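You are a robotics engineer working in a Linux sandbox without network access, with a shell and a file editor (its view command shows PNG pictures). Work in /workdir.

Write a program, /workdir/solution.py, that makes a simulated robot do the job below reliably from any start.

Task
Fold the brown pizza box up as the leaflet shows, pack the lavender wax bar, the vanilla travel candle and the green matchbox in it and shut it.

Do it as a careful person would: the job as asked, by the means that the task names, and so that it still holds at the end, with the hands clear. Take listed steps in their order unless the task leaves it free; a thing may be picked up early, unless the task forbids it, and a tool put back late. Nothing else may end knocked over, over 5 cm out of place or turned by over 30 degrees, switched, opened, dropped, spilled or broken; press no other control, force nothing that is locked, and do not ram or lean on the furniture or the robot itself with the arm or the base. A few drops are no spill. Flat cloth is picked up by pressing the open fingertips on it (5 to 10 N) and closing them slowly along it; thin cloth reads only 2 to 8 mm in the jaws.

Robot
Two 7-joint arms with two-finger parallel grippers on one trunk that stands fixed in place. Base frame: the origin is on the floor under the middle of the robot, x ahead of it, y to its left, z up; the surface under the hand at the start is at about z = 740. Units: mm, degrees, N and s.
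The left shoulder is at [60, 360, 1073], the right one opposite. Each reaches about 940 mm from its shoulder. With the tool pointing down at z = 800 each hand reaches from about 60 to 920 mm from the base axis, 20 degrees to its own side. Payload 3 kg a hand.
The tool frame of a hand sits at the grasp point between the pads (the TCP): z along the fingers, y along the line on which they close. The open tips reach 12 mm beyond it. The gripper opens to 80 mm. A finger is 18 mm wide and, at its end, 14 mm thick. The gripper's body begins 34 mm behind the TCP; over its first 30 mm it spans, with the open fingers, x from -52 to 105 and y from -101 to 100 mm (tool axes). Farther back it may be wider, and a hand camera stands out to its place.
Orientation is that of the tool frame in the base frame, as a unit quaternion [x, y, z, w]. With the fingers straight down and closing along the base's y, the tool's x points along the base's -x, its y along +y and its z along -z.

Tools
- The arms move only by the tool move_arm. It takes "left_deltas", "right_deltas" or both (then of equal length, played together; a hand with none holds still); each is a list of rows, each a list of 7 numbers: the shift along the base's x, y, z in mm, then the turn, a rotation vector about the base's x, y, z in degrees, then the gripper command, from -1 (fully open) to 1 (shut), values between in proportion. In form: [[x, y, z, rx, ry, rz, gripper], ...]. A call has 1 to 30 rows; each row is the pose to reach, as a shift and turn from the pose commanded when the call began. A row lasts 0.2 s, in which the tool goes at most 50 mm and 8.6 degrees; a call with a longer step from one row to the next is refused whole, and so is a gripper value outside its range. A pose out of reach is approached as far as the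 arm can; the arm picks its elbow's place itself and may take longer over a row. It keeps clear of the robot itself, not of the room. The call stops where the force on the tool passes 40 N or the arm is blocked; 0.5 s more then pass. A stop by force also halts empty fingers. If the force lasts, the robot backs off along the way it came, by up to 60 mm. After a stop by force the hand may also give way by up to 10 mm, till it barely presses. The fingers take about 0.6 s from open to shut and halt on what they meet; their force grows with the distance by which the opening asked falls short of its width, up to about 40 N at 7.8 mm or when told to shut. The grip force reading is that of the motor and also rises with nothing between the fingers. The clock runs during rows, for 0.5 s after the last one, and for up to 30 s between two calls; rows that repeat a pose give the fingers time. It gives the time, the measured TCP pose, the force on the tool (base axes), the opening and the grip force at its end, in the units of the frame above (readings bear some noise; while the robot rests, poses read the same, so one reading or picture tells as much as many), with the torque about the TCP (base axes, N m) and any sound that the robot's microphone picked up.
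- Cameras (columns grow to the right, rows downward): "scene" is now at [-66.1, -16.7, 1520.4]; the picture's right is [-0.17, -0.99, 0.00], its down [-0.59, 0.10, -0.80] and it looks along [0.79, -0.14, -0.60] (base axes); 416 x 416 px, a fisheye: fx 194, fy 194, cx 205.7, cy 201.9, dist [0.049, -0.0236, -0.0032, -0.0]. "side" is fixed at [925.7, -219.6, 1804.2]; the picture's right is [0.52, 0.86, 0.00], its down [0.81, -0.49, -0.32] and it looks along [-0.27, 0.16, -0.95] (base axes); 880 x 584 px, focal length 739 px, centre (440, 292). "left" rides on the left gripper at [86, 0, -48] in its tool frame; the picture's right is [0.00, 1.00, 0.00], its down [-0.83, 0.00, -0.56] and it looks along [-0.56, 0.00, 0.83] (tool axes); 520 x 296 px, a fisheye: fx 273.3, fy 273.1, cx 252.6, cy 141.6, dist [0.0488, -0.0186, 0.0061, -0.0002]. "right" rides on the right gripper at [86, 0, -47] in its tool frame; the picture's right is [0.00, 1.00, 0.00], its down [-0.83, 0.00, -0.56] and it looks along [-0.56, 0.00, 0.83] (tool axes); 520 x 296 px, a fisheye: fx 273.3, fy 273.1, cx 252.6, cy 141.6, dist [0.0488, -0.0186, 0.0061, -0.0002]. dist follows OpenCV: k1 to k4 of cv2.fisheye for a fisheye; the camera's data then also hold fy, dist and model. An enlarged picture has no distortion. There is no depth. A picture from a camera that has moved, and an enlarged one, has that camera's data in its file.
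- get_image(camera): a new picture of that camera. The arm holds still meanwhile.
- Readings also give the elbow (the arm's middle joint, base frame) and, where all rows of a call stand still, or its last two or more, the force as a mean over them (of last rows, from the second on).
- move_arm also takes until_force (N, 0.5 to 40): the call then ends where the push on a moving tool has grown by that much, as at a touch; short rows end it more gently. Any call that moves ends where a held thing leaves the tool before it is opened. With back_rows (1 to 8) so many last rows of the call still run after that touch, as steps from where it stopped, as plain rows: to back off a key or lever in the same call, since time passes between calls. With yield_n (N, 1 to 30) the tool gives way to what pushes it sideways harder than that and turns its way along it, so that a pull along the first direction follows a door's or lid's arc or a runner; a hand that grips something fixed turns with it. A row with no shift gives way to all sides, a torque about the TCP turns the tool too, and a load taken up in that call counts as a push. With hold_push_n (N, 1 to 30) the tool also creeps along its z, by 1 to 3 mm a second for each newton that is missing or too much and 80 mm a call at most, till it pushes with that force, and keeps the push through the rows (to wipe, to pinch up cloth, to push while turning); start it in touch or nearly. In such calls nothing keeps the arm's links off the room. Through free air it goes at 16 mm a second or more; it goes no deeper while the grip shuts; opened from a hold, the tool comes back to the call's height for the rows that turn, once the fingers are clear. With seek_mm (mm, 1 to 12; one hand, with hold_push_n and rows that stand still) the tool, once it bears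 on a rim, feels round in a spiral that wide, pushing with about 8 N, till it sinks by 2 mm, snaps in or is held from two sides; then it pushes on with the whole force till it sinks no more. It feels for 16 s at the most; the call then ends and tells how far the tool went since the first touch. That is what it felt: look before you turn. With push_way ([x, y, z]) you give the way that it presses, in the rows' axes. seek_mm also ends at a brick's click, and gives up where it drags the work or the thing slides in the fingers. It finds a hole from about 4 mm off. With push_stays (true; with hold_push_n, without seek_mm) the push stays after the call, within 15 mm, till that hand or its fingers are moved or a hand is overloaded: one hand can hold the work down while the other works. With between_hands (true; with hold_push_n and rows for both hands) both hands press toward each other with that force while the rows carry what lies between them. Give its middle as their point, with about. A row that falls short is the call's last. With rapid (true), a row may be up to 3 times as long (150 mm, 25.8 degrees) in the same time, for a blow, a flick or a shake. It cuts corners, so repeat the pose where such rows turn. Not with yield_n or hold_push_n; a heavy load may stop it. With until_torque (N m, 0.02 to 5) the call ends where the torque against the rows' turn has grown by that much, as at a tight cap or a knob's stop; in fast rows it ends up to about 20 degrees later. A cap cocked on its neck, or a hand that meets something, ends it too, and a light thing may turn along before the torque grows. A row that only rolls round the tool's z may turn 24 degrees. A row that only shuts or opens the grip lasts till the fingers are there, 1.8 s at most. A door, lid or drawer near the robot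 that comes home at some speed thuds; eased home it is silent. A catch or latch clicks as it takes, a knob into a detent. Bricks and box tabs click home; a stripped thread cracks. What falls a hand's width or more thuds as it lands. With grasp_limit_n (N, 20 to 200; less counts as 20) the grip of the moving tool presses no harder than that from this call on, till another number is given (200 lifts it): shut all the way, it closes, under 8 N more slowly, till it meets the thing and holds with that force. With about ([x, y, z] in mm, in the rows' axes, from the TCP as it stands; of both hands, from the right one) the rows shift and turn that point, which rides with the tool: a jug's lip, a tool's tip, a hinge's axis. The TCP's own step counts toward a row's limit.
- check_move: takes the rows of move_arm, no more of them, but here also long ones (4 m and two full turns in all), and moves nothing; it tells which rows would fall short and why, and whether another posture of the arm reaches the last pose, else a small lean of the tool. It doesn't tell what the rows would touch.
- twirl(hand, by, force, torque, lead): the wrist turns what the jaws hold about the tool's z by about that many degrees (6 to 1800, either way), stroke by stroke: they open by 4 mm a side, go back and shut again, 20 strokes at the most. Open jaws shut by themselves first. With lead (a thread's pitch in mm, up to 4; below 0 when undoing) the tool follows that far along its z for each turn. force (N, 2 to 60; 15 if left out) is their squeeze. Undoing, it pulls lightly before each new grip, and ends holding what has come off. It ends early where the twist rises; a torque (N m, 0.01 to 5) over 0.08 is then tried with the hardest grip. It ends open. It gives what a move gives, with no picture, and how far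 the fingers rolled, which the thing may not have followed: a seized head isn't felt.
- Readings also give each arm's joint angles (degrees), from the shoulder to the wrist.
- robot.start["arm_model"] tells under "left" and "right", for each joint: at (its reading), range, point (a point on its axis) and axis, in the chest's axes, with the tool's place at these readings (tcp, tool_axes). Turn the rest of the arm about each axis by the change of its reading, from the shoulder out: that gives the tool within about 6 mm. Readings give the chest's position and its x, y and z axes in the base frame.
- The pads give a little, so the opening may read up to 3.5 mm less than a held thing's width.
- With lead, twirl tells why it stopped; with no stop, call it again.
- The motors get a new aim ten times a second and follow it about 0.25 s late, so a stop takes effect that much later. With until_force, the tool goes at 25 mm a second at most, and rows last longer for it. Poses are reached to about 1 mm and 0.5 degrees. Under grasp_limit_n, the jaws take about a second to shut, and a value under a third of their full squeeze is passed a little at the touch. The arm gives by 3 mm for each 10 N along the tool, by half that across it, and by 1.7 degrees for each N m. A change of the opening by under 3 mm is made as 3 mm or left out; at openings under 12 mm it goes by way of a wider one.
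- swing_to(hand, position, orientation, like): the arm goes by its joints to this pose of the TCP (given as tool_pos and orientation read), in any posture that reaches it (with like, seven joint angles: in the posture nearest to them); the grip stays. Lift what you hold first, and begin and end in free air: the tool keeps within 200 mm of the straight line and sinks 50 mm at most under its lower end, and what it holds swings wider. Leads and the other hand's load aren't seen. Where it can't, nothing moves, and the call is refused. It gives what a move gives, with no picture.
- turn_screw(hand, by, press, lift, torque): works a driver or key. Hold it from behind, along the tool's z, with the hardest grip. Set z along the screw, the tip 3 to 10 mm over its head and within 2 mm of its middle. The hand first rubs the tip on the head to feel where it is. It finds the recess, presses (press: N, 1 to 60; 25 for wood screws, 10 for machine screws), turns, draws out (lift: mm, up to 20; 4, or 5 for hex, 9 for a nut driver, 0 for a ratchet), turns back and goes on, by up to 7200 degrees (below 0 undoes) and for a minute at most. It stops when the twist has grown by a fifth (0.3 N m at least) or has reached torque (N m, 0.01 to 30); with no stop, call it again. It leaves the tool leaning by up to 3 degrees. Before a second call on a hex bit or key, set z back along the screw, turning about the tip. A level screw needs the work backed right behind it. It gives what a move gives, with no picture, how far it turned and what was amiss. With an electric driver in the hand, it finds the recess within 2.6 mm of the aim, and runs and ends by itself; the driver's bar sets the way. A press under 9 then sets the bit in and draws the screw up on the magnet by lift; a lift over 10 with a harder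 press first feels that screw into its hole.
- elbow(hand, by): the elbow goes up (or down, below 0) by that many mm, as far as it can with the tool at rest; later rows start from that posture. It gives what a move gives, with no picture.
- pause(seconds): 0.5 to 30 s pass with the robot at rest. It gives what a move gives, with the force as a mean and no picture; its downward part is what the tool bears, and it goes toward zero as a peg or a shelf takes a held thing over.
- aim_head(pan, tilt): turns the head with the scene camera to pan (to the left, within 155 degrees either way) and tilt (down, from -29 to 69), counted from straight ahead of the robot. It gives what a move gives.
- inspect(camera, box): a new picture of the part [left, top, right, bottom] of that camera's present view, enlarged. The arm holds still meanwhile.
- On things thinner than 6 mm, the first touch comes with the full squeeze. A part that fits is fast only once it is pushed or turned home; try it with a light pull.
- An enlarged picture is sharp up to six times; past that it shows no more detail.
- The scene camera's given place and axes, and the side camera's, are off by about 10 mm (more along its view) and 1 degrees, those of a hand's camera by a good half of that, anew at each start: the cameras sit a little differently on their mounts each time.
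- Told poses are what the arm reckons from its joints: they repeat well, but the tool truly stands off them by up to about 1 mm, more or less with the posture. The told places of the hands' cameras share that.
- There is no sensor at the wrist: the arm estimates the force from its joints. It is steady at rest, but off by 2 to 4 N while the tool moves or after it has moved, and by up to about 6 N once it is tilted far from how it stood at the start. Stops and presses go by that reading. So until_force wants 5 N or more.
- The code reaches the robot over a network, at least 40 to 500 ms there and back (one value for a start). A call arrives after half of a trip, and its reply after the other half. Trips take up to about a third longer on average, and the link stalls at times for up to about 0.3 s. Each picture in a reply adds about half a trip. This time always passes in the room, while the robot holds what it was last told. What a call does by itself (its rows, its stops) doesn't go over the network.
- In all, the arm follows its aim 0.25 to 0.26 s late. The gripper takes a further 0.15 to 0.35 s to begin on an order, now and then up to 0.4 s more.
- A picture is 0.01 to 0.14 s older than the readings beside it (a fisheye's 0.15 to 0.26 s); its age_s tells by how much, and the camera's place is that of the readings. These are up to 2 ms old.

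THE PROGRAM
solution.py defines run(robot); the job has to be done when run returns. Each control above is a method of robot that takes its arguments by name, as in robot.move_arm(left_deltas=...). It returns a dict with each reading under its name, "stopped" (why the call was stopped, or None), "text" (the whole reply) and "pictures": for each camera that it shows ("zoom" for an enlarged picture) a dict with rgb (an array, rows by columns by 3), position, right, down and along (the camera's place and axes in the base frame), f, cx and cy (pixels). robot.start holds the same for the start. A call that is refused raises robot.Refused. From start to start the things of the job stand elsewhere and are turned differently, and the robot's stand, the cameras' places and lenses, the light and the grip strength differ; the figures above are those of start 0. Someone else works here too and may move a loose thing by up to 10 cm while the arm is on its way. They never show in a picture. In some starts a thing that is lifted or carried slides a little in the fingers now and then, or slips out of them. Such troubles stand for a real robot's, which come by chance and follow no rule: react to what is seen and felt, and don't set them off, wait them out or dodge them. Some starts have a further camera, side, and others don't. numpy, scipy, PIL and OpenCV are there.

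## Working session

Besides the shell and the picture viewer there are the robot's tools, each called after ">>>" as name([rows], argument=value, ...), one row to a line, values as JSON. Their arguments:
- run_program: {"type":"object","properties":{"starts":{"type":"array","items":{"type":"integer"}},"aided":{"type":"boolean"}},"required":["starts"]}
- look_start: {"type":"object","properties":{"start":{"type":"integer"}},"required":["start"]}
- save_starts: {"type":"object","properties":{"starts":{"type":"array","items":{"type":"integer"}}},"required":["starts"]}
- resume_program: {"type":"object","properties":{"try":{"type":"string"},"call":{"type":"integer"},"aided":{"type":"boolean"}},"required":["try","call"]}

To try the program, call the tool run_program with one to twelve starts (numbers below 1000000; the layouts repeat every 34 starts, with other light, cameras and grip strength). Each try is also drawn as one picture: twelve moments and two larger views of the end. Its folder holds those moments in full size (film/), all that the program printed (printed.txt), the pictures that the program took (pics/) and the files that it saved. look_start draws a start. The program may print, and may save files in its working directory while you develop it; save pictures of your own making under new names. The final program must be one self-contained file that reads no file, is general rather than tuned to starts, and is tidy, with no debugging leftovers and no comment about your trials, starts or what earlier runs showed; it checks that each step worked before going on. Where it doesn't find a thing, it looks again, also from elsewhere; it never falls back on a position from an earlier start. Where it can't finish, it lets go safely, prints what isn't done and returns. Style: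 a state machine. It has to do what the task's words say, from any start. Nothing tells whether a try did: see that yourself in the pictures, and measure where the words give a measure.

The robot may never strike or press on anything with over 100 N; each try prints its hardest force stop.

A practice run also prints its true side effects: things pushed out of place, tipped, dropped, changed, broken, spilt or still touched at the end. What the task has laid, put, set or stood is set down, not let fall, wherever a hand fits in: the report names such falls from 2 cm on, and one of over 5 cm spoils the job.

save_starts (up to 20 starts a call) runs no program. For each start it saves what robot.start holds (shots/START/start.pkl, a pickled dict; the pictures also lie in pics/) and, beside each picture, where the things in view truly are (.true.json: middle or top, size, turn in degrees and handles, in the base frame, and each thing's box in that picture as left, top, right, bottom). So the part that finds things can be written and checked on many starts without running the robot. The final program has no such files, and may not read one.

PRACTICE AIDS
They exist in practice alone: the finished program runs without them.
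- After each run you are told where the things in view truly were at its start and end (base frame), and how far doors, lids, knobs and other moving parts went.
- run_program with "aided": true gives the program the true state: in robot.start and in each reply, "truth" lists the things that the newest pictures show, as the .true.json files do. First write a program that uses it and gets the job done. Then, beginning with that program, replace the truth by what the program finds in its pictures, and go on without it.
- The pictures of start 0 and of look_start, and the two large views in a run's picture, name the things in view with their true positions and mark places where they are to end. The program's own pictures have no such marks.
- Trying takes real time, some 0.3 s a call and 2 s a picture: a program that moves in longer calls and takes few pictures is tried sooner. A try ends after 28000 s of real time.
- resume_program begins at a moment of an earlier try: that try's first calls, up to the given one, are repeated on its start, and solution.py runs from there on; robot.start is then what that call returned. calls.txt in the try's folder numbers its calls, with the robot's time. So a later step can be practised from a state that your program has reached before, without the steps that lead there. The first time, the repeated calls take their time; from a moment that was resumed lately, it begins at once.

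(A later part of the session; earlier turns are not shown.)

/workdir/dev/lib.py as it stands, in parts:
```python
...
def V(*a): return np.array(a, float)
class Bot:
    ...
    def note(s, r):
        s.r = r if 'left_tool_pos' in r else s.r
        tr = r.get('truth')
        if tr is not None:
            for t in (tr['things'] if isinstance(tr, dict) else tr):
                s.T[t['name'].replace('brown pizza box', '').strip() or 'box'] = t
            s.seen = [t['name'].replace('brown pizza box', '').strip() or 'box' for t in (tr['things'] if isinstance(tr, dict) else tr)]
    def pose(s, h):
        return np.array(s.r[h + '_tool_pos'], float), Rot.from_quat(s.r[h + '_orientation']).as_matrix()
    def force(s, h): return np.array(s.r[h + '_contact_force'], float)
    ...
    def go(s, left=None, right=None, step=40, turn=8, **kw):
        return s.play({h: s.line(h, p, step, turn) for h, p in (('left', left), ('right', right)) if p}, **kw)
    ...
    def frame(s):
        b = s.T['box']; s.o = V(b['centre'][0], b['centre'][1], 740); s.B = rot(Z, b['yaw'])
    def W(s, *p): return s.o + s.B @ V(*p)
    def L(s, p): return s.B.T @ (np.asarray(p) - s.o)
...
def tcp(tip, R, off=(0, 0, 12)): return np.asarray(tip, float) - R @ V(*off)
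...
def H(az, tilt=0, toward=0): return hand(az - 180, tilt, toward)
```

```bash
cd /workdir; ls; cat dev/lib.py; cat mk.sh
```

```text
__pycache__
dev
mk.sh
pics
runs
shots
solution.py
start0
tools_cam.py
tools_geo.py
tools_mont.py
tools_sum.py
v
import numpy as np, cv2, pickle
from scipy.spatial.transform import Rotation as Rot
from PIL import Image
np.set_printoptions(precision=1, suppress=True, linewidth=200)
def rot(axis, deg):
    a = np.asarray(axis, float)
    return Rot.from_rotvec(a / np.linalg.norm(a) * np.radians(deg)).as_matrix()
X, Y, Z = np.eye(3)
DOWN = np.diag([-1., 1., -1.])
def V(*a): return np.array(a, float)
class Bot:
    def __init__(s, robot):
        s.robot = robot; s.r = robot.start; s.cmd = {}; s.g = {}
        for h in ('left', 'right'):
            s.sync(h); s.g[h] = -1.0 if s.r[h + '_opening'] > 78 else 1.0 if s.r[h+'_opening']<2 else 1 - s.r[h+'_opening']/40
        s.T = {}; s.note(s.r)
    def note(s, r):
        s.r = r if 'left_tool_pos' in r else s.r
        tr = r.get('truth')
        if tr is not None:
            for t in (tr['things'] if isinstance(tr, dict) else tr):
                s.T[t['name'].replace('brown pizza box', '').strip() or 'box'] = t
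            s.seen = [t['name'].replace('brown pizza box', '').strip() or 'box' for t in (tr['things'] if isinstance(tr, dict) else tr)]
    def pose(s, h):
        return np.array(s.r[h + '_tool_pos'], float), Rot.from_quat(s.r[h + '_orientation']).as_matrix()
    def force(s, h): return np.array(s.r[h + '_contact_force'], float)
    def sync(s, h): s.cmd[h] = s.pose(h)
    def play(s, paths, **kw):
        n = max(len(p) for p in paths.values())
        paths = {h: list(p) + [p[-1]] * (n - len(p)) for h, p in paths.items()}
        for a in range(0, n, 30):
            args = {}
            for h, path in paths.items():
                p0, R0 = s.cmd[h]
                args[h + '_deltas'] = [[*map(float, p - p0), *map(float, np.degrees(Rot.from_matrix(R @ R0.T).as_rotvec())), float(g)] for p, R, g in path[a:a + 30]]
            r = s.robot.move_arm(**args, **kw); s.note(r)
            for h, path in paths.items():
                p, R, g = path[a:a + 30][-1]; s.cmd[h] = (p, R); s.g[h] = g
            if r['stopped']:
                s.sync('left'); s.sync('right')
                print('STOP', r['stopped'][:75]); return r
        return r
    def line(s, h, pts, step=40, turn=8):
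        p0, R0 = s.cmd[h]; g = s.g[h]; out = []
        for pt in pts:
            p = np.asarray(pt[0], float); R = pt[1] if len(pt) > 1 and pt[1] is not None else R0
            g = pt[2] if len(pt) > 2 else g
            w = Rot.from_matrix(R @ R0.T).as_rotvec()
            n = max(1, int(np.ceil(max(np.linalg.norm(p - p0) / step, np.degrees(np.linalg.norm(w)) / turn))))
            for i in range(1, n + 1):
                out.append((p0 + (p - p0) * i / n, Rot.from_rotvec(w * i / n).as_matrix() @ R0, g))
            p0, R0 = p, R
        return out
    def go(s, left=None, right=None, step=40, turn=8, **kw):
        return s.play({h: s.line(h, p, step, turn) for h, p in (('left', left), ('right', right)) if p}, **kw)
    def look(s, cam='side', box=None):
        r = s.robot.get_image(camera=cam) if box is None else s.robot.inspect(camera=cam, box=box)
        s.note(r); return list(r['pictures'].values())[0]
    def ang(s, *names):
        return ' '.join(f"{n}={s.T[n]['now']:.0f}{'' if n in s.seen else '?'}" for n in names if n in s.T)
    def frame(s):
        b = s.T['box']; s.o = V(b['centre'][0], b['centre'][1], 740); s.B = rot(Z, b['yaw'])
    def W(s, *p): return s.o + s.B @ V(*p)
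    def L(s, p): return s.B.T @ (np.asarray(p) - s.o)
def hand(yaw=0, tilt=0, toward=0):
    """fingers down, camera toward azimuth 180+yaw; the body leans by tilt toward azimuth 'toward'"""
    a = np.radians(toward)
    return rot([-np.sin(a), np.cos(a), 0], tilt) @ rot(Z, yaw) @ DOWN
def tcp(tip, R, off=(0, 0, 12)): return np.asarray(tip, float) - R @ V(*off)
def tipz(b, h):
    p, R = b.pose(h); return b.L(p + R @ V(0, 0, 12))
def show(b, tag, *names):
    t = b.T['box']
    print(tag, 'L', tipz(b, 'left'), b.B.T @ b.force('left'), 'R', tipz(b, 'right'), b.B.T @ b.force('right'), b.L(t['centre']), t['yaw'], t['tilt'], b.ang(*names))
def H(az, tilt=0, toward=0): return hand(az - 180, tilt, toward)
#!/bin/sh
cd /workdir; cat dev/lib.py dev/$1.py > solution.py; python3 -m py_compile solution.py
```

```bash
cd /workdir; ls dev runs start0/pics; cat dev/e7.py; cat tools_cam.py tools_mont.py
```

```text
dev:
e1.py
e2.py
e3.py
e4.py
e5.py
e6.py
e7.py
lib.py

runs:
003_start3
004_start28
005_start28
006_start28
007_start28
008_start28
009_start28
010_start28
011_start28
012_start28
013_start28
014_start28
015_start28
016_start28

start0/pics:
000_left.json
000_left.png
000_right.json
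000_right.png
000_scene.json
000_scene.png
000_side.json
000_side.png
def run(robot):
    b = Bot(robot); b.frame()
    def st(tag):
        t = b.T['box']; return f'{tag} tip {tipz(b, "left")} F {b.B.T @ b.force("left")} box {b.L(t["centre"])[:2]} {t["yaw"]}'
    for tilt, z, step in ((0, 1.5, 3), (0, -3, 3), (20, 1, 3), (20, 1, 12), (0, -1, 12)):
        b.frame()
        RL = b.B @ H(90, tilt, 90)
        b.go(left=[(tcp(b.W(0, 60, 60), RL), RL, -1), (tcp(b.W(0, 60, 11), RL),)])
        b.go(left=[(tcp(b.W(0, 60, z), RL),)], step=3)
        print(st(f'{tilt} {z} {step}'))
        for u, v, a in ((25, 60, 0), (25, 85, 0), (25, 85, 10), (25, 85, 0), (0, 60, 0)):
            R2 = rot(Z, a) @ RL
            b.go(left=[(tcp(b.W(u, v, z), R2), R2)], step=step, turn=step)
            print('   ', st(f'{u} {v} {a}'))
        b.go(left=[(tcp(b.W(0, 60, 30), RL),)])
import numpy as np, cv2, json
def load(path):
    p=json.load(open(path[:-4]+'.json')); p['rgb']=cv2.imread(path)[:,:,::-1].copy(); return p
def project(p,P):
    d=np.asarray(P,float)-np.asarray(p['position'])
    x=d@np.asarray(p['right']); y=d@np.asarray(p['down']); z=d@np.asarray(p['along'])
    if p.get('model')=='fisheye':
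        r=np.hypot(x,y); th=np.arctan2(r,z); k=p['dist']
        td=th*(1+k[0]*th**2+k[1]*th**4+k[2]*th**6+k[3]*th**8)
        s=td/np.maximum(r,1e-9)
        return np.stack([p['f']*s*x+p['cx'],p['fy']*s*y+p['cy']],-1)
    return np.stack([p['f']*x/z+p['cx'],p['f']*y/z+p['cy']],-1)
def ortho(p,c,yaw,z,ur,vr,res):
    # rows: u descending, columns: v descending (as the robot sees)
    u=np.arange(ur[1],ur[0],-res); v=np.arange(vr[1],vr[0],-res)
    V,U=np.meshgrid(v,u); a=np.radians(yaw)
    P=np.stack([c[0]+U*np.cos(a)-V*np.sin(a),c[1]+U*np.sin(a)+V*np.cos(a),np.full(U.shape,z)],-1)
    q=project(p,P).astype(np.float32)
    return cv2.remap(p['rgb'],q[...,0],q[...,1],cv2.INTER_CUBIC)
import sys,cv2,numpy as np
def mont(files,cols,out,w=None,labels=None):
    ims=[cv2.imread(f) if isinstance(f,str) else f for f in files]
    if w: ims=[cv2.resize(i,(w,int(i.shape[0]*w/i.shape[1])),interpolation=cv2.INTER_AREA if w<i.shape[1] else cv2.INTER_CUBIC) for i in ims]
    H=max(i.shape[0] for i in ims); W=max(i.shape[1] for i in ims)
    rows=(len(ims)+cols-1)//cols
    M=np.zeros((rows*H,cols*W,3),np.uint8)
    for k,i in enumerate(ims):
        r,c=divmod(k,cols); M[r*H:r*H+i.shape[0],c*W:c*W+i.shape[1]]=i
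        lab=labels[k] if labels else (files[k].split('/')[-1] if isinstance(files[k],str) else str(k))
        cv2.putText(M,lab,(c*W+3,r*H+14),0,0.5,(0,255,255),1)
    cv2.imwrite(out,M)
if __name__=='__main__':
    mont(sys.argv[4:],int(sys.argv[2]),sys.argv[1],int(sys.argv[3]) or None)
```

View /workdir/start0/pics/000_side.png

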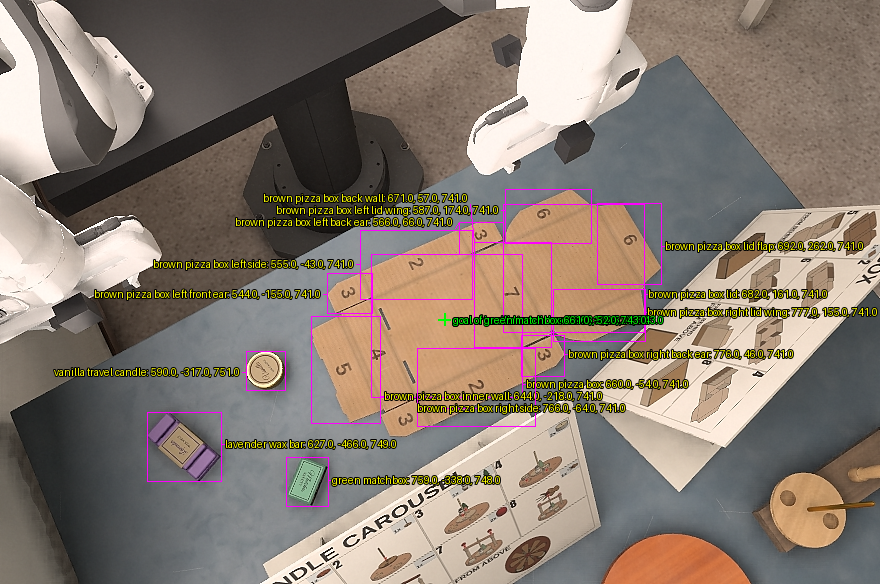

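```bash
cd /workdir; ls v | head -80; ls runs/016_start28 runs/013_start28 runs/013_start28/film; cat dev/e4.py; cat shots/28/pics/*side.true.json | head -c 3000
```

```text
a.png
b.png
runs/013_start28:
calls.txt
film
film.png
pics
printed.txt
solution.py

runs/013_start28/film:
00_0s.png
01_6s.png
02_12s.png
03_18s.png
04_23s.png
05_29s.png
06_49s.png
07_65s.png
08_80s.png
09_96s.png
10_102s.png
11_102s.png

runs/016_start28:
calls.txt
film
film.png
pics
printed.txt
solution.py
def run(robot):
    b = Bot(robot); b.frame()
    RL = b.B @ hand(-90, 25, 90)
    RR = b.B @ hand(90, 4, 180); g = -1
    sgn = 1 if (b.B.T @ RR)[0, 1] < 0 else -1; off = (0, 40 * sgn, 12)
    v = -50; pre = 14; z0 = -0.5
    def P(u, z): return (tcp(b.W(u, v, z), RR, off), RR, g)
    b.go(left=[(tcp(b.W(20, 30, 60), RL), RL, -1)], right=[P(-140, 60)])
    b.go(left=[(tcp(b.W(20, 30, 12), RL), RL, -1)], right=[P(-135, 6)])
    b.go(left=[(tcp(b.W(20, 30, -5), RL),)], right=[P(-134, z0)], step=3)
    b.go(right=[P(-129.6 + pre, z0)], step=5)
    show(b, 'pre')
    def arc(th):
        a = np.radians(th); rho = np.interp(th, [45, 90], [48, 38]); p = np.interp(th, [20, 60], [pre, 9])
        reach = 48.1 if th < 90 else rho
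        return P(-81.5 + p - reach * np.cos(a) - 1.5 * np.sin(a), z0 + rho * np.sin(a))
    last = 0
    for top in (55, 70, 90, 110, 125, 140):
        b.go(right=[arc(t) for t in np.arange(last, top, 15)] + [arc(top)])
        b.note(robot.pause(seconds=0.6))
        show(b, f'up {top}', 'left side')
        last = max(top - 40, 12)
        b.go(right=[arc(t) for t in np.arange(top, last, -10)] + [(arc(last)[0] - b.B @ V(8, 0, 3),)])
        show(b, '  rel', 'left side')
    for i in range(4):
        b.note(robot.pause(seconds=15)); print(b.T['left side']['now'])
    b.go(left=[(tcp(b.W(20, 30, -15), RL),)], step=5)
    show(b, 'stop')
    for i in range(2):
        b.note(robot.pause(seconds=1)); show(b, 'p')
    b.go(left=[(tcp(b.W(20, 30, 40), RL),)], step=10)
    show(b, 'free 20 30 40'); print(b.pose('right')[0] - b.cmd['right'][0])
{"time_s": 0.0, "things": [{"name": "brown pizza box", "centre": [598.0, 5.0, 741.0], "size": [163.0, 173.0, 3.0], "yaw": 0.0, "tilt": 0, "foot_top_z": [740.0, 743.0], "box": [331, 216, 498, 379]}, {"name": "lavender wax bar", "centre": [671.0, -320.0, 749.0], "size": [100.0, 44.0, 18.0], "yaw": -143.0, "tilt": 0, "foot_top_z": [740.0, 758.0], "box": [246, 485, 327, 527]}, {"name": "brown pizza box inside", "top": [598.0, 7.0, 743.0], "size": [136.0, 136.0], "yaw": 0.0}, {"name": "vanilla travel candle", "centre": [507.0, -354.0, 751.0], "size": [54.0, 54.0, 21.0], "yaw": -128.0, "tilt": 0, "foot_top_z": [740.0, 761.0], "box": [160, 419, 204, 460]}, {"name": "green matchbox", "centre": [715.0, -224.0, 748.0], "size": [56.0, 37.0, 17.0], "yaw": -108.0, "tilt": 0, "foot_top_z": [740.0, 757.0], "box": [335, 451, 386, 497]}, {"name": "brown pizza box left side", "centre": [493.0, 4.0, 741.0], "moves": "turns", "axis": [-0.01, 1.0, 0.0], "pivot":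 [517.0, 4.0, 741.0], "now": 0.0, "shut_open": [90.0, 0.0], "box": [308, 197, 412, 300]}, {"name": "brown pizza box left back ear", "centre": [492.0, 114.0, 741.0], "handles": [[502.0, 135.0, 741.0]], "moves": "turns", "axis": [1.0, 0.01, 0.0], "pivot": [491.0, 87.0, 741.0], "now": 0.0, "shut_open": [90.0, 0.0], "box": [389, 176, 436, 216]}, {"name": "brown pizza box back wall", "centre": [598.0, 116.0, 741.0], "moves": "turns", "axis": [1.0, 0.01, 0.0], "pivot": [598.0, 92.0, 741.0], "now": -0.0, "shut_open": [90.0, 0.0], "box": [414, 193, 520, 289]}, {"name": "brown pizza box left front ear", "centre": [493.0, -108.0, 741.0], "handles": [[503.0, -131.0, 741.0]], "moves": "turns", "axis": [-1.0, -0.01, 0.0], "pivot": [492.0, -79.0, 741.0], "now": -0.0, "shut_open": [90.0, 0.0], "box": [284, 279, 330, 329]}, {"name": "brown pizza box left lid wing", "centre": [501.0, 224.0, 741.0], "handles": [[488.0, 235.0, 741.0]], "moves": "turns", "axis": [-0.01, 1.0, 0.0], "pivot": [520.0, 221.0, 741.0], "now": 0.0, "shut_open": [90.0, 0.0], "box": [436, 114, 508, 192]}, {"name": "brown pizza box front wall", "centre": [599.0, -106.0, 741.0], "moves": "turns", "axis": [-1.0, -0.01, 0.0], "pivot": [599.0, -82.0, 741.0], "now": -0.0, "shut_open": [90.0, 0.0], "box": [306, 302, 415, 406]}, {"name": "brown pizza box lid", "centre": [597.0, 221.0, 741.0], "moves": "turns", "axis": [1.0, 0.01, 0.0], "pivot": [597.0, 140.0, 741.0], "now": 0.0, "shut_open": [90.0, 0.0], "box": [438, 120, 590, 263]}, {"name": "brown pizza box wall top", "centre": [599.0, -133.0, 741.0], "moves": "turns", "axis": [-1.0, -0.01, 0.0], "pivot": [599.0, -130.0, 741.0], "now": -0.0, "shut_open": [90.0, 0.0], "box": [305, 328, 389, 407]}, {"name": "brown pizza box right side", "centre": [704.0, 6.0, 741.0], "moves":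 "turns", "axis": [0.01, -1.0, 0.0], "pivot": [680.0, 5.0, 741.0], "now": 0.0, "shut_open": [90.0, 0.0], "box": [417, 291, 522, 401]}, {"name": "brown pizza box right back ear", "centre": [703.0, 116.0, 741.0], "handles": [[699.0, 136.0, 741.0
```

```bash
cd /workdir; ls runs/003_start3/pics pics 2>/dev/null; cat runs/013_start28/printed.txt | head -50; for d in runs/0*; do echo $d $(wc -l < $d/calls.txt) $(grep -c . $d/printed.txt); done
```

```text
pics:

runs/003_start3/pics:
000_left.json
000_left.png
000_right.json
000_right.png
000_scene.json
000_scene.png
000_side.json
000_side.png
001_zoom.json
001_zoom.png
002_zoom.json
002_zoom.png
003_zoom.json
003_zoom.png
004_zoom.json
004_zoom.png
005_zoom.json
005_zoom.png
007_zoom.json
007_zoom.png
008_zoom.json
008_zoom.png
009_zoom.json
009_zoom.png
010_zoom.json
010_zoom.png
STOP stopped in row 4 (left hand): the force on the tool passed its limit at 40 N (the readings are from after the stop); the commanded pose is now the measured one
pre L [23.6 29.9  7.3] [0.  1.6 2.4] R [-83.7 -50.5   3. ] [ 0.4 -0.3 -0.8] [6. 1. 1.] 1.0 0 
up 55 L [24.1 30.6  7.4] [2.9 0.5 2.8] R [-60.7 -49.4  39.8] [-1.7 -1.2 -1.4] [11.  3.  1.] 3.0 0 left side=1
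  rel L [23.9 30.5  7.4] [2.2 0.3 3. ] R [-82.  -49.8  11.3] [ 0.1  0.1 -1.1] [11.  3.  1.] 3.0 0 left side=1
up 70 L [23.9 30.5  7.4] [2.3 0.4 2.9] R [-50.6 -49.5  42.1] [-1.   0.2 -2. ] [11.  3.  1.] 3.0 0 left side=1
  rel L [23.9 30.5  7.4] [2.5 0.1 2.6] R [-79.3 -49.8  22.9] [ 0.2 -1.3  0. ] [11.  3.  1.] 3.0 0 left side=1
up 90 L [23.9 30.5  7.4] [2.  0.4 3. ] R [-33.9 -50.   40. ] [-2.  -0.5  0.5] [11.  3.  1.] 3.0 0 left side=1
  rel L [23.9 30.5  7.4] [2.6 0.  2.2] R [-71.1 -50.2  35.3] [ 1.1 -0.9  0.2] [11.  3.  1.] 3.0 0 left side=1
up 110 L [23.9 30.5  7.4] [1.8 0.3 2.9] R [-21.1 -49.6  37.6] [-0.6 -0.8 -0.6] [11.  3.  1.] 3.0 0 left side=1
  rel L [23.9 30.5  7.4] [2.2 0.1 2.7] R [-58.1 -49.9  39.4] [ 1.1 -0.7  1. ] [11.  3.  1.] 3.0 0 left side=1
up 125 L [23.9 30.5  7.4] [1.9 0.3 2.8] R [-12.1 -49.8  33.4] [-0.9 -1.1  0.4] [11.  3.  1.] 3.0 0 left side=1
  rel L [23.9 30.5  7.4] [1.8 0.2 2.6] R [-45.9 -49.7  38.3] [1.5 0.3 0.3] [11.  3.  1.] 3.0 0 left side=1
up 140 L [23.9 30.5  7.4] [1.9 0.3 2.8] R [ -4.1 -49.8  26.5] [-0.6  0.1 -1.2] [11.  3.  1.] 3.0 0 left side=1
  rel L [23.9 30.5  7.4] [2.2 0.3 2.5] R [-35.8 -50.1  36.2] [-0.7  0.2  0. ] [11.  3.  1.] 3.0 0 left side=1
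0.7
0.7
0.7
0.7
stop L [24.  30.4  7. ] [-4.6  2.3 23.3] R [-36.  -49.8  36.7] [-0.9 -0.2 -0.1] [11.  3.  1.] 3.0 0 
p L [24.  30.4  7. ] [-4.8  2.3 23.5] R [-36.  -49.8  36.7] [-1.1 -0.1 -0.1] [11.  3.  1.] 3.0 0 
p L [24.1 30.4  7. ] [-4.5  2.2 23.4] R [-35.9 -49.8  36.7] [-1.  -0.1 -0.2] [11.  3.  1.] 3.0 0 
free 20 30 40 L [24.2 30.4 51.7] [-0.4 -0.1 -0.8] R [-35.5 -49.8  36.3] [-0.9  0.  -0.1] [11.  3.  1.] 3.0 0 
[ 0.   0.2 -0.4]
runs/003_start3 10 27
runs/004_start28 14 4
runs/005_start28 26 27
runs/006_start28 18 15
runs/007_start28 19 16
runs/008_start28 23 18
runs/009_start28 18 15
runs/010_start28 18 9
runs/011_start28 26 17
runs/012_start28 83 12
runs/013_start28 30 23
runs/014_start28 82 20
runs/015_start28 53 21
runs/016_start28 28 40
```

```bash
cd /workdir; python3 tools_mont.py v/a.png 3 560 runs/003_start3/pics/00[1-9]_zoom.png runs/003_start3/pics/010_zoom.png
```

```text
(no output)
```

View /workdir/v/a.png

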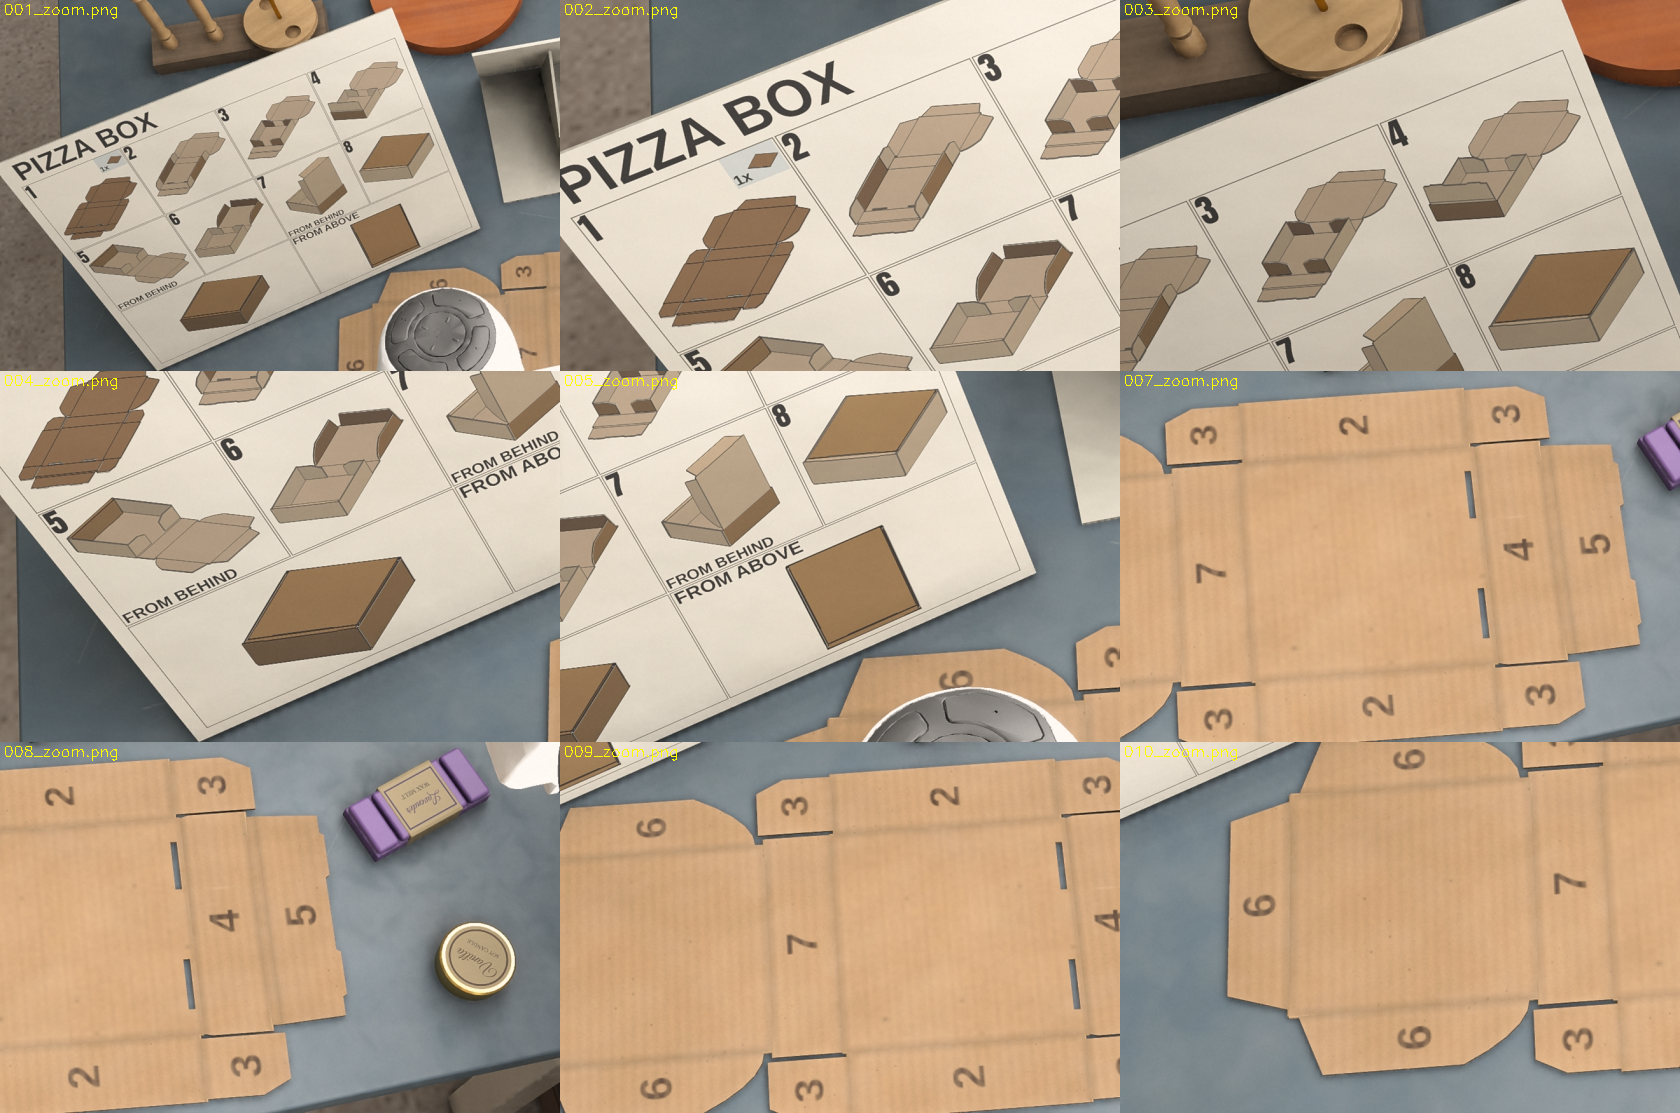

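```bash
cd /workdir; for n in 010 011 012 014; do echo == $n; cat runs/${n}_start28/printed.txt | cut -c1-190; done; diff <(cat dev/lib.py) runs/011_start28/solution.py | grep '^>' | cut -c3-
```

```text
== 010
back 6 0 10 L [22.2 34.7  6.9] [-2.   0.9 21.8] R [-139.   -50.6    0.8] [-7.  -2.3  0.8] [3. 0. 1.] 1.0 0 
   up L [23.5 34.7  6.9] [-0.5  0.4 21.7] R [-129.7  -49.8   24.6] [-1.  -0.3  0.7] [4. 0. 1.] 1.0 0 left side=0
   rel L [23.6 34.7  6.9] [-0.6  0.7 22. ] R [-152.9  -50.    30.3] [-0.6 -1.4 -0.3] [4. 0. 1.] 1.0 0 left side=0
side 6 0 10 L [23.4 35.5  6.9] [ 1.7  0.7 20.4] R [-135.4  -50.4    0.4] [-10.1  -1.1   2.4] [ 2. -0.  1.] 1.0 0 
   up L [23.6 35.5  6.9] [ 1.5  1.  20.6] R [-125.8  -49.9   25. ] [-1.1 -0.4 -0.9] [ 3.  -0.1  1. ] 1.0 0 left side=1
   rel L [23.6 35.5  6.9] [ 2.   0.6 19.8] R [-148.7  -49.8   30.4] [ 1.8 -0.6 -0.9] [ 3.  -0.1  1. ] 1.0 0 left side=1
pad 6 -0.5 10 L [22.5 35.1  6.7] [-1.6  2.3 22.9] R [-87.3 -50.5   3.2] [-10.7  -3.    4.6] [1. 1. 1.] 2.0 0 
   up L [24.3 35.4  6.9] [ 3.3  1.7 20.5] R [-80.5 -51.1  24.9] [-6.  -3.1 -4.6] [3.  0.9 1. ] 2.0 0 left side=27
   rel L [24.3 35.4  6.9] [ 3.4  1.6 20.2] R [-99.2 -50.6  33.5] [ 1.2  0.6 -2. ] [3.  0.9 1. ] 2.0 0 left side=7
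== 011
pre L [22.4 34.8  7. ] [-2.   2.3 23. ] R [-85.9 -55.3   3.5] [-9.5 -2.3  4.1] [3. 0. 1.] 1.0 0 
up 45 L [23.3 35.1  7. ] [-0.2  0.5 21.9] R [-72.2 -55.4  37.1] [-1.7 -0.6 -1.4] [4. 0. 1.] 1.0 0 left side=0
  rel L [23.3 35.1  7. ] [-0.2  0.3 22.1] R [-87.6 -55.   10. ] [ 0.1 -0.3 -0.6] [4. 0. 1.] 1.0 0 left side=0
up 70 L [23.4 35.   7. ] [-0.1  0.4 21.8] R [-56.5 -55.2  43. ] [-0.4 -1.1 -0.9] [4. 0. 1.] 1.0 0 left side=0
  rel L [23.4 35.   7. ] [-0.1  0.3 21.5] R [-85.  -54.8  20.5] [-0.1 -0.7  0.4] [4. 0. 1.] 1.0 0 left side=0
up 90 L [23.4 35.   7. ] [-0.1  0.3 21.5] R [-40.5 -54.6  40.7] [ 1.4 -0.4  0.2] [4. 0. 1.] 1.0 0 left side=0
  rel L [23.4 35.   7. ] [-0.1  0.4 22. ] R [-78.3 -55.7  34.2] [0.2 0.1 0.4] [4. 0. 1.] 1.0 0 left side=0
up 110 L [23.4 35.   7. ] [ 0.   0.6 21.7] R [-27.3 -54.9  38.5] [-0.4 -0.8  0.1] [4. 0. 1.] 1.0 0 left side=0
  rel L [23.4 35.   7. ] [ 0.1  0.3 21.4] R [-66.1 -55.   39.8] [ 0.8 -0.1  0.7] [4. 0. 1.] 1.0 0 left side=0
up 125 L [23.4 35.   7. ] [ 0.   0.4 21.5] R [-18.2 -55.3  34.7] [-0.1  0.7 -1.2] [4. 0. 1.] 1.0 0 left side=0
  rel L [23.4 35.   7. ] [ 0.2  0.4 21.4] R [-54.6 -54.6  39.5] [-0.7 -0.8  1. ] [4. 0. 1.] 1.0 0 left side=0
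up 140 L [23.4 35.   7. ] [ 0.2  0.5 21.5] R [-10.7 -55.5  27.8] [-0.7  1.3  0.6] [4. 0. 1.] 1.0 0 left side=0
  rel L [23.4 35.   7. ] [ 0.3  0.4 21.4] R [-43.1 -54.7  37.6] [ 1.7 -0.5 -0.4] [4. 0. 1.] 1.0 0 left side=0
0.1
0.1
0.1
0.1
== 012
4 -0.5 8 1: pad [-126.5  -50.     1.4] F [-11.4  -1.8   6.7] box 2 | up [-118.7  -49.9   14.3] F [-0.9  0.4 -0.4] ang 0.1 0.1 0.1
4 -0.5 14 1: pad [-122.5  -50.5    0.9] F [-17.2  -2.8   8.7] box 6 | up [-118.9  -51.3   11.3] F [-12.7  -3.   -2.4] ang 12.5 12.5 12.5
4 -2 8 1: pad [-127.   -49.8    1. ] F [-15.   -1.8   9. ] box 2 | up [-123.5  -50.5   12.3] F [-9.  -1.2 -4. ] ang 13.5 13.4 13.4
STOP stopped in row 3 (left hand): the force on the tool passed its limit at 40 N (the readings are from after the stop); the commanded pose is now the measured one
2.5 -1 8 1: pad [-129.1  -50.     1. ] F [ 0.1 -0.1  1.8] box 0 | up [-118.8  -50.4   13.5] F [ 0.1 -0.2 -0.3] ang 1.3 1.3 1.3
2.5 -1 14 1: pad [-117.3  -50.1    0.6] F [-7.5  0.3  7.4] box 10 | up [-113.7  -50.7   12.9] F [ 0.3 -0.  -1. ] ang 1.0 1.0 1.0
2.5 -1 14 4: pad [-118.1  -49.6    0.6] F [-8.9 -0.9  8.4] box 10 | up [-113.4  -49.9   13.6] F [-0.3  1.2  0. ] ang 1.2 1.2 1.2
4 -0.5 14 4: pad [-117.3  -50.5    1.2] F [-7.3 -2.1  5.2] box 10 | up [-113.1  -50.4   14.2] F [ 1.   0.2 -0.8] ang 1.3 1.3 1.3
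7 0 14 1: pad [-115.7  -50.     2. ] F [-3.1 -0.8  5. ] box 11 | up [-112.6  -50.5   13.5] F [-1.5 -0.8 -0.7] ang 0.0 0.0 0.0
1.5 -1 14 1: pad [-116.7  -50.3    0.7] F [-8.  -1.8  5.1] box 12 | up [-113.5  -50.5   13.5] F [-0.5 -0.5 -1.9] ang 0.5 0.5 0.5
2.5 -1 20 1: pad [-113.6  -51.4    0.7] F [-12.5  -2.2   9.1] box 13 | up [-107.1  -50.2   14.7] F [-1.5 -1.1 -0.4] ang 0.1 0.1 0.1
2.5 -1 5 1: pad [-126.5  -50.6    0.8] F [-9.4 -0.4  5.7] box 3 | up [-122.4  -50.6   15. ] F [ 0.7 -0.4 -1.5] ang 0.2 0.2 0.2
== 014
STOP stopped in row 3 (right hand): the force on the tool passed its limit at 40
card 0 0 1: [-2.7 -2.7  8. ] | [-2.3  4.5  5.8] 3.4 | [-1.2  4.5  6.2] 3.5 | [-1.6 -8.5  8.2] -2.5 | [ 0.3 -0.7 -0.3] -7.6 [1. 0. 2.]
STOP stopped in row 3 (right hand): the force on the tool passed its limit at 40
card 0 0 -1: [-6.3 -4.  12.2] | [-2.4  6.3  8.8] 3.9 | [-0.3  5.5  8.6] 3.5 | [ 0.4 -9.4 13.1] -3.0 | [-0.8 -0.7  0.6] -10.2 [1. 0. 1.]
STOP stopped in row 3 (right hand): the force on the tool passed its limit at 40
card 15 -90 1: [-3.1  0.6  8.7] | [-0.8  8.2  9. ] 4.2 | [-0.8  7.7  8.1] 4.8 | [-1.1 -6.8  9.7] -2.4 | [-0.2  0.8  0. ] -9.2 [2. 0. 1.]
card 20 -90 -1: [-3.   0.6  9.4] | [-0.1  8.6 10.1] 2.7 | [-0.8  8.4 11.1] 3.2 | [-0.8 -3.8 10.3] -3.8 | [-1.8 -5.6 11.2] -3.0 [2. 0. 1.]
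card 4 180 -1: [-0.6 -0.9  7. ] | [0.4 5.9 5.2] 2.2 | [0.1 6.6 3.9] 2.8 | [ 0.2 -8.9  8. ] -4.6 | [ 0.4 -8.3  8.8] -4.8 [2. 0. 1.]
table 0 0 1: [-3.8 -0.7 11.6] | [-2.1 10.3 10.1] 3.8 | [-2.  11.9 10.2] 4.4 | [ -2.7 -10.5  10.5] -6.5 | [-1.2 -9.9 12.2] -5.6 [2. 0. 2.]
STOP stopped in row 3 (right hand): the force on the tool passed its limit at 40
STOP stopped in row 6 (right hand): the force on the tool passed its limit at 40
STOP stopped in row 3 (right hand): the force on the tool passed its limit at 40
table 0 0 -1: [-3.6  0.3 11.6] | [-0.5  1.1  0.5] 8.2 | [-0.6 -1.   2.3] 6.4 | [-2.9 -5.2  9.5] -1.7 | [ 0.1 -0.6  0.6] -10.1 [2. 0. 1.]
STOP stopped in row 4 (right hand): the force on the tool passed its limit at 40
STOP stopped in row 5 (right hand): the force on the tool passed its limit at 40
STOP stopped in row 4 (right hand): the force on the tool passed its limit at 40
table 15 -90 1: [-4.   0.5 10.4] | [ 0.5  0.9 -1.3] 6.4 | [-0.1 -0.2  0.2] 5.1 | [ -3.9 -10.5  10.5] -4.7 | [-0.5 -0.3  0.3] -8.1 [3. 0. 2.]
STOP stopped in row 3 (right hand): the force on the tool passed its limit at 40
table 25 90 -1: [-7.1 -1.7 11.8] | [-1.6  7.8  8.4] 5.9 | [ 0.  -0.1 -0.3] 12.1 | [-4.3 -2.2 11.7] 0.1 | [ -1.5 -11.1  12.4] -4.9 [2. 0. 2.]
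table 4 180 -1: [-5.1  0.8 11.5] | [-1.7  9.3  9.1] 4.5 | [-2.3  9.2  9. ] 4.1 | [ -1.  -10.4   9.5] -4.4 | [ -1.2 -10.4   9.3] -4.0 [2. 0. 2.]
                if r['stopped']: s.sync(h)
                print('STOP', r['stopped']); return r
def run(robot):
    b = Bot(robot); b.frame()
    RL = b.B @ hand(-90, 25, 90)
    RR = b.B @ hand(90, 4, 180); g = -1
    sgn = 1 if (b.B.T @ RR)[0, 1] < 0 else -1; off = (0, 40 * sgn, 12)
    v = -55; pre = 8; z0 = -0.5
    def P(u, z): return (tcp(b.W(u, v, z), RR, off), RR, g)
    b.go(left=[(tcp(b.W(20, 35, 60), RL), RL, -1)], right=[P(-140, 60)])
    b.go(left=[(tcp(b.W(20, 35, 15), RL), RL, -1)], right=[P(-135, 10)])
    b.go(left=[(tcp(b.W(20, 35, -4), RL),)], right=[P(-134, z0)], step=3)
    b.go(right=[P(-129.6 + pre, z0)], step=3)
    show(b, 'pre')
    def arc(th):
        a = np.radians(th); rho = np.interp(th, [45, 90], [48, 38]); p = np.interp(th, [20, 60], [pre, 3])
        reach = 48.1 if th < 90 else rho
        return P(-81.5 + p - reach * np.cos(a) - 1.5 * np.sin(a), z0 + rho * np.sin(a))
    last = 0
    for top in (45, 70, 90, 110, 125, 140):
        b.go(right=[arc(t) for t in np.arange(last, top, 10)] + [arc(top)])
        b.note(robot.pause(seconds=0.6))
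        show(b, f'up {top}', 'left side')
        last = max(top - 45, 12)
        b.go(right=[arc(t) for t in np.arange(top, last, -10)] + [(arc(last)[0] - b.B @ V(6, 0, 3),)])
        show(b, '  rel', 'left side')
    for i in range(4):
        b.note(robot.pause(seconds=15)); print(b.T['left side']['now'])
```

```bash
cd /workdir; cat > dev/e8.py <<'EOF'
def run(robot):
    b = Bot(robot); b.frame()
    def st(tag):
        p, R = b.pose('right'); t = b.T['box']; w = b.r['right_opening']
        s = 1 if (b.B.T @ R)[0, 1] > 0 else -1
        inner = b.L(p + R @ V(0, s * w / 2, 12)); outer = b.L(p + R @ V(0, -s * w / 2, 12))
        zz = b.B.T @ R[:, 2]
        print(f"{tag}: in {inner} out {outer} w {w} gf {b.r['right_grasp_force']} phi {np.degrees(np.arctan2(-zz[0], -zz[2])):.1f} F {b.B.T @ b.force('right')} box {b.L(t['centre'])} {t['yaw']} {t['tilt']} {b.T['left side']['now']}")
    def P(u, z, phi, w, g=None, edge=0):
        R = b.B @ H(270, phi, 0); s = 1 if (b.B.T @ R)[0, 1] > 0 else -1
        return (tcp(b.W(u, 0, z), R, (0, s * (w / 2 + edge), 12)), R, 1 - w / 40 if g is None else g)
    b.go(right=[P(-56, 60, -1, 80), P(-56, 8, -1, 80)])
    b.go(right=[P(-56, 1, -1, 80)], step=2); st('touch')
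    b.go(right=[P(-56 - 4, 1, -1, 70)] * 4, step=2); st('close')
    b.go(right=[P(-60, -7, 0, 70)], step=2); st('press')
    b.go(right=[P(-58, -7, 0, 70, 1)] * 5, step=2, grasp_limit_n=20); st('squeeze')
    for phi in (5, 10, 15, 20, 25, 30, 35):
        w = b.r['right_opening']
        b.go(right=[P(-58 - 14 * 1, -7, phi, w, 1, 14) if 0 else P(-58 + 14, -7, phi, w, 1, 14)], step=3, turn=2.5); st(f'phi {phi}')
    b.go(right=[(b.cmd['right'][0] + V(0, 0, 8), None, 1)], step=3); st('ease')
    b.go(right=[(b.cmd['right'][0], None, -1)] * 4 + [(b.cmd['right'][0] + V(-8, 0, 40), None, -1)], step=10); st('free')
    for i in range(3):
        b.note(robot.pause(seconds=10)); print(b.T['left side']['now'])
EOF
./mk.sh e8
```

```text
(no output)
```

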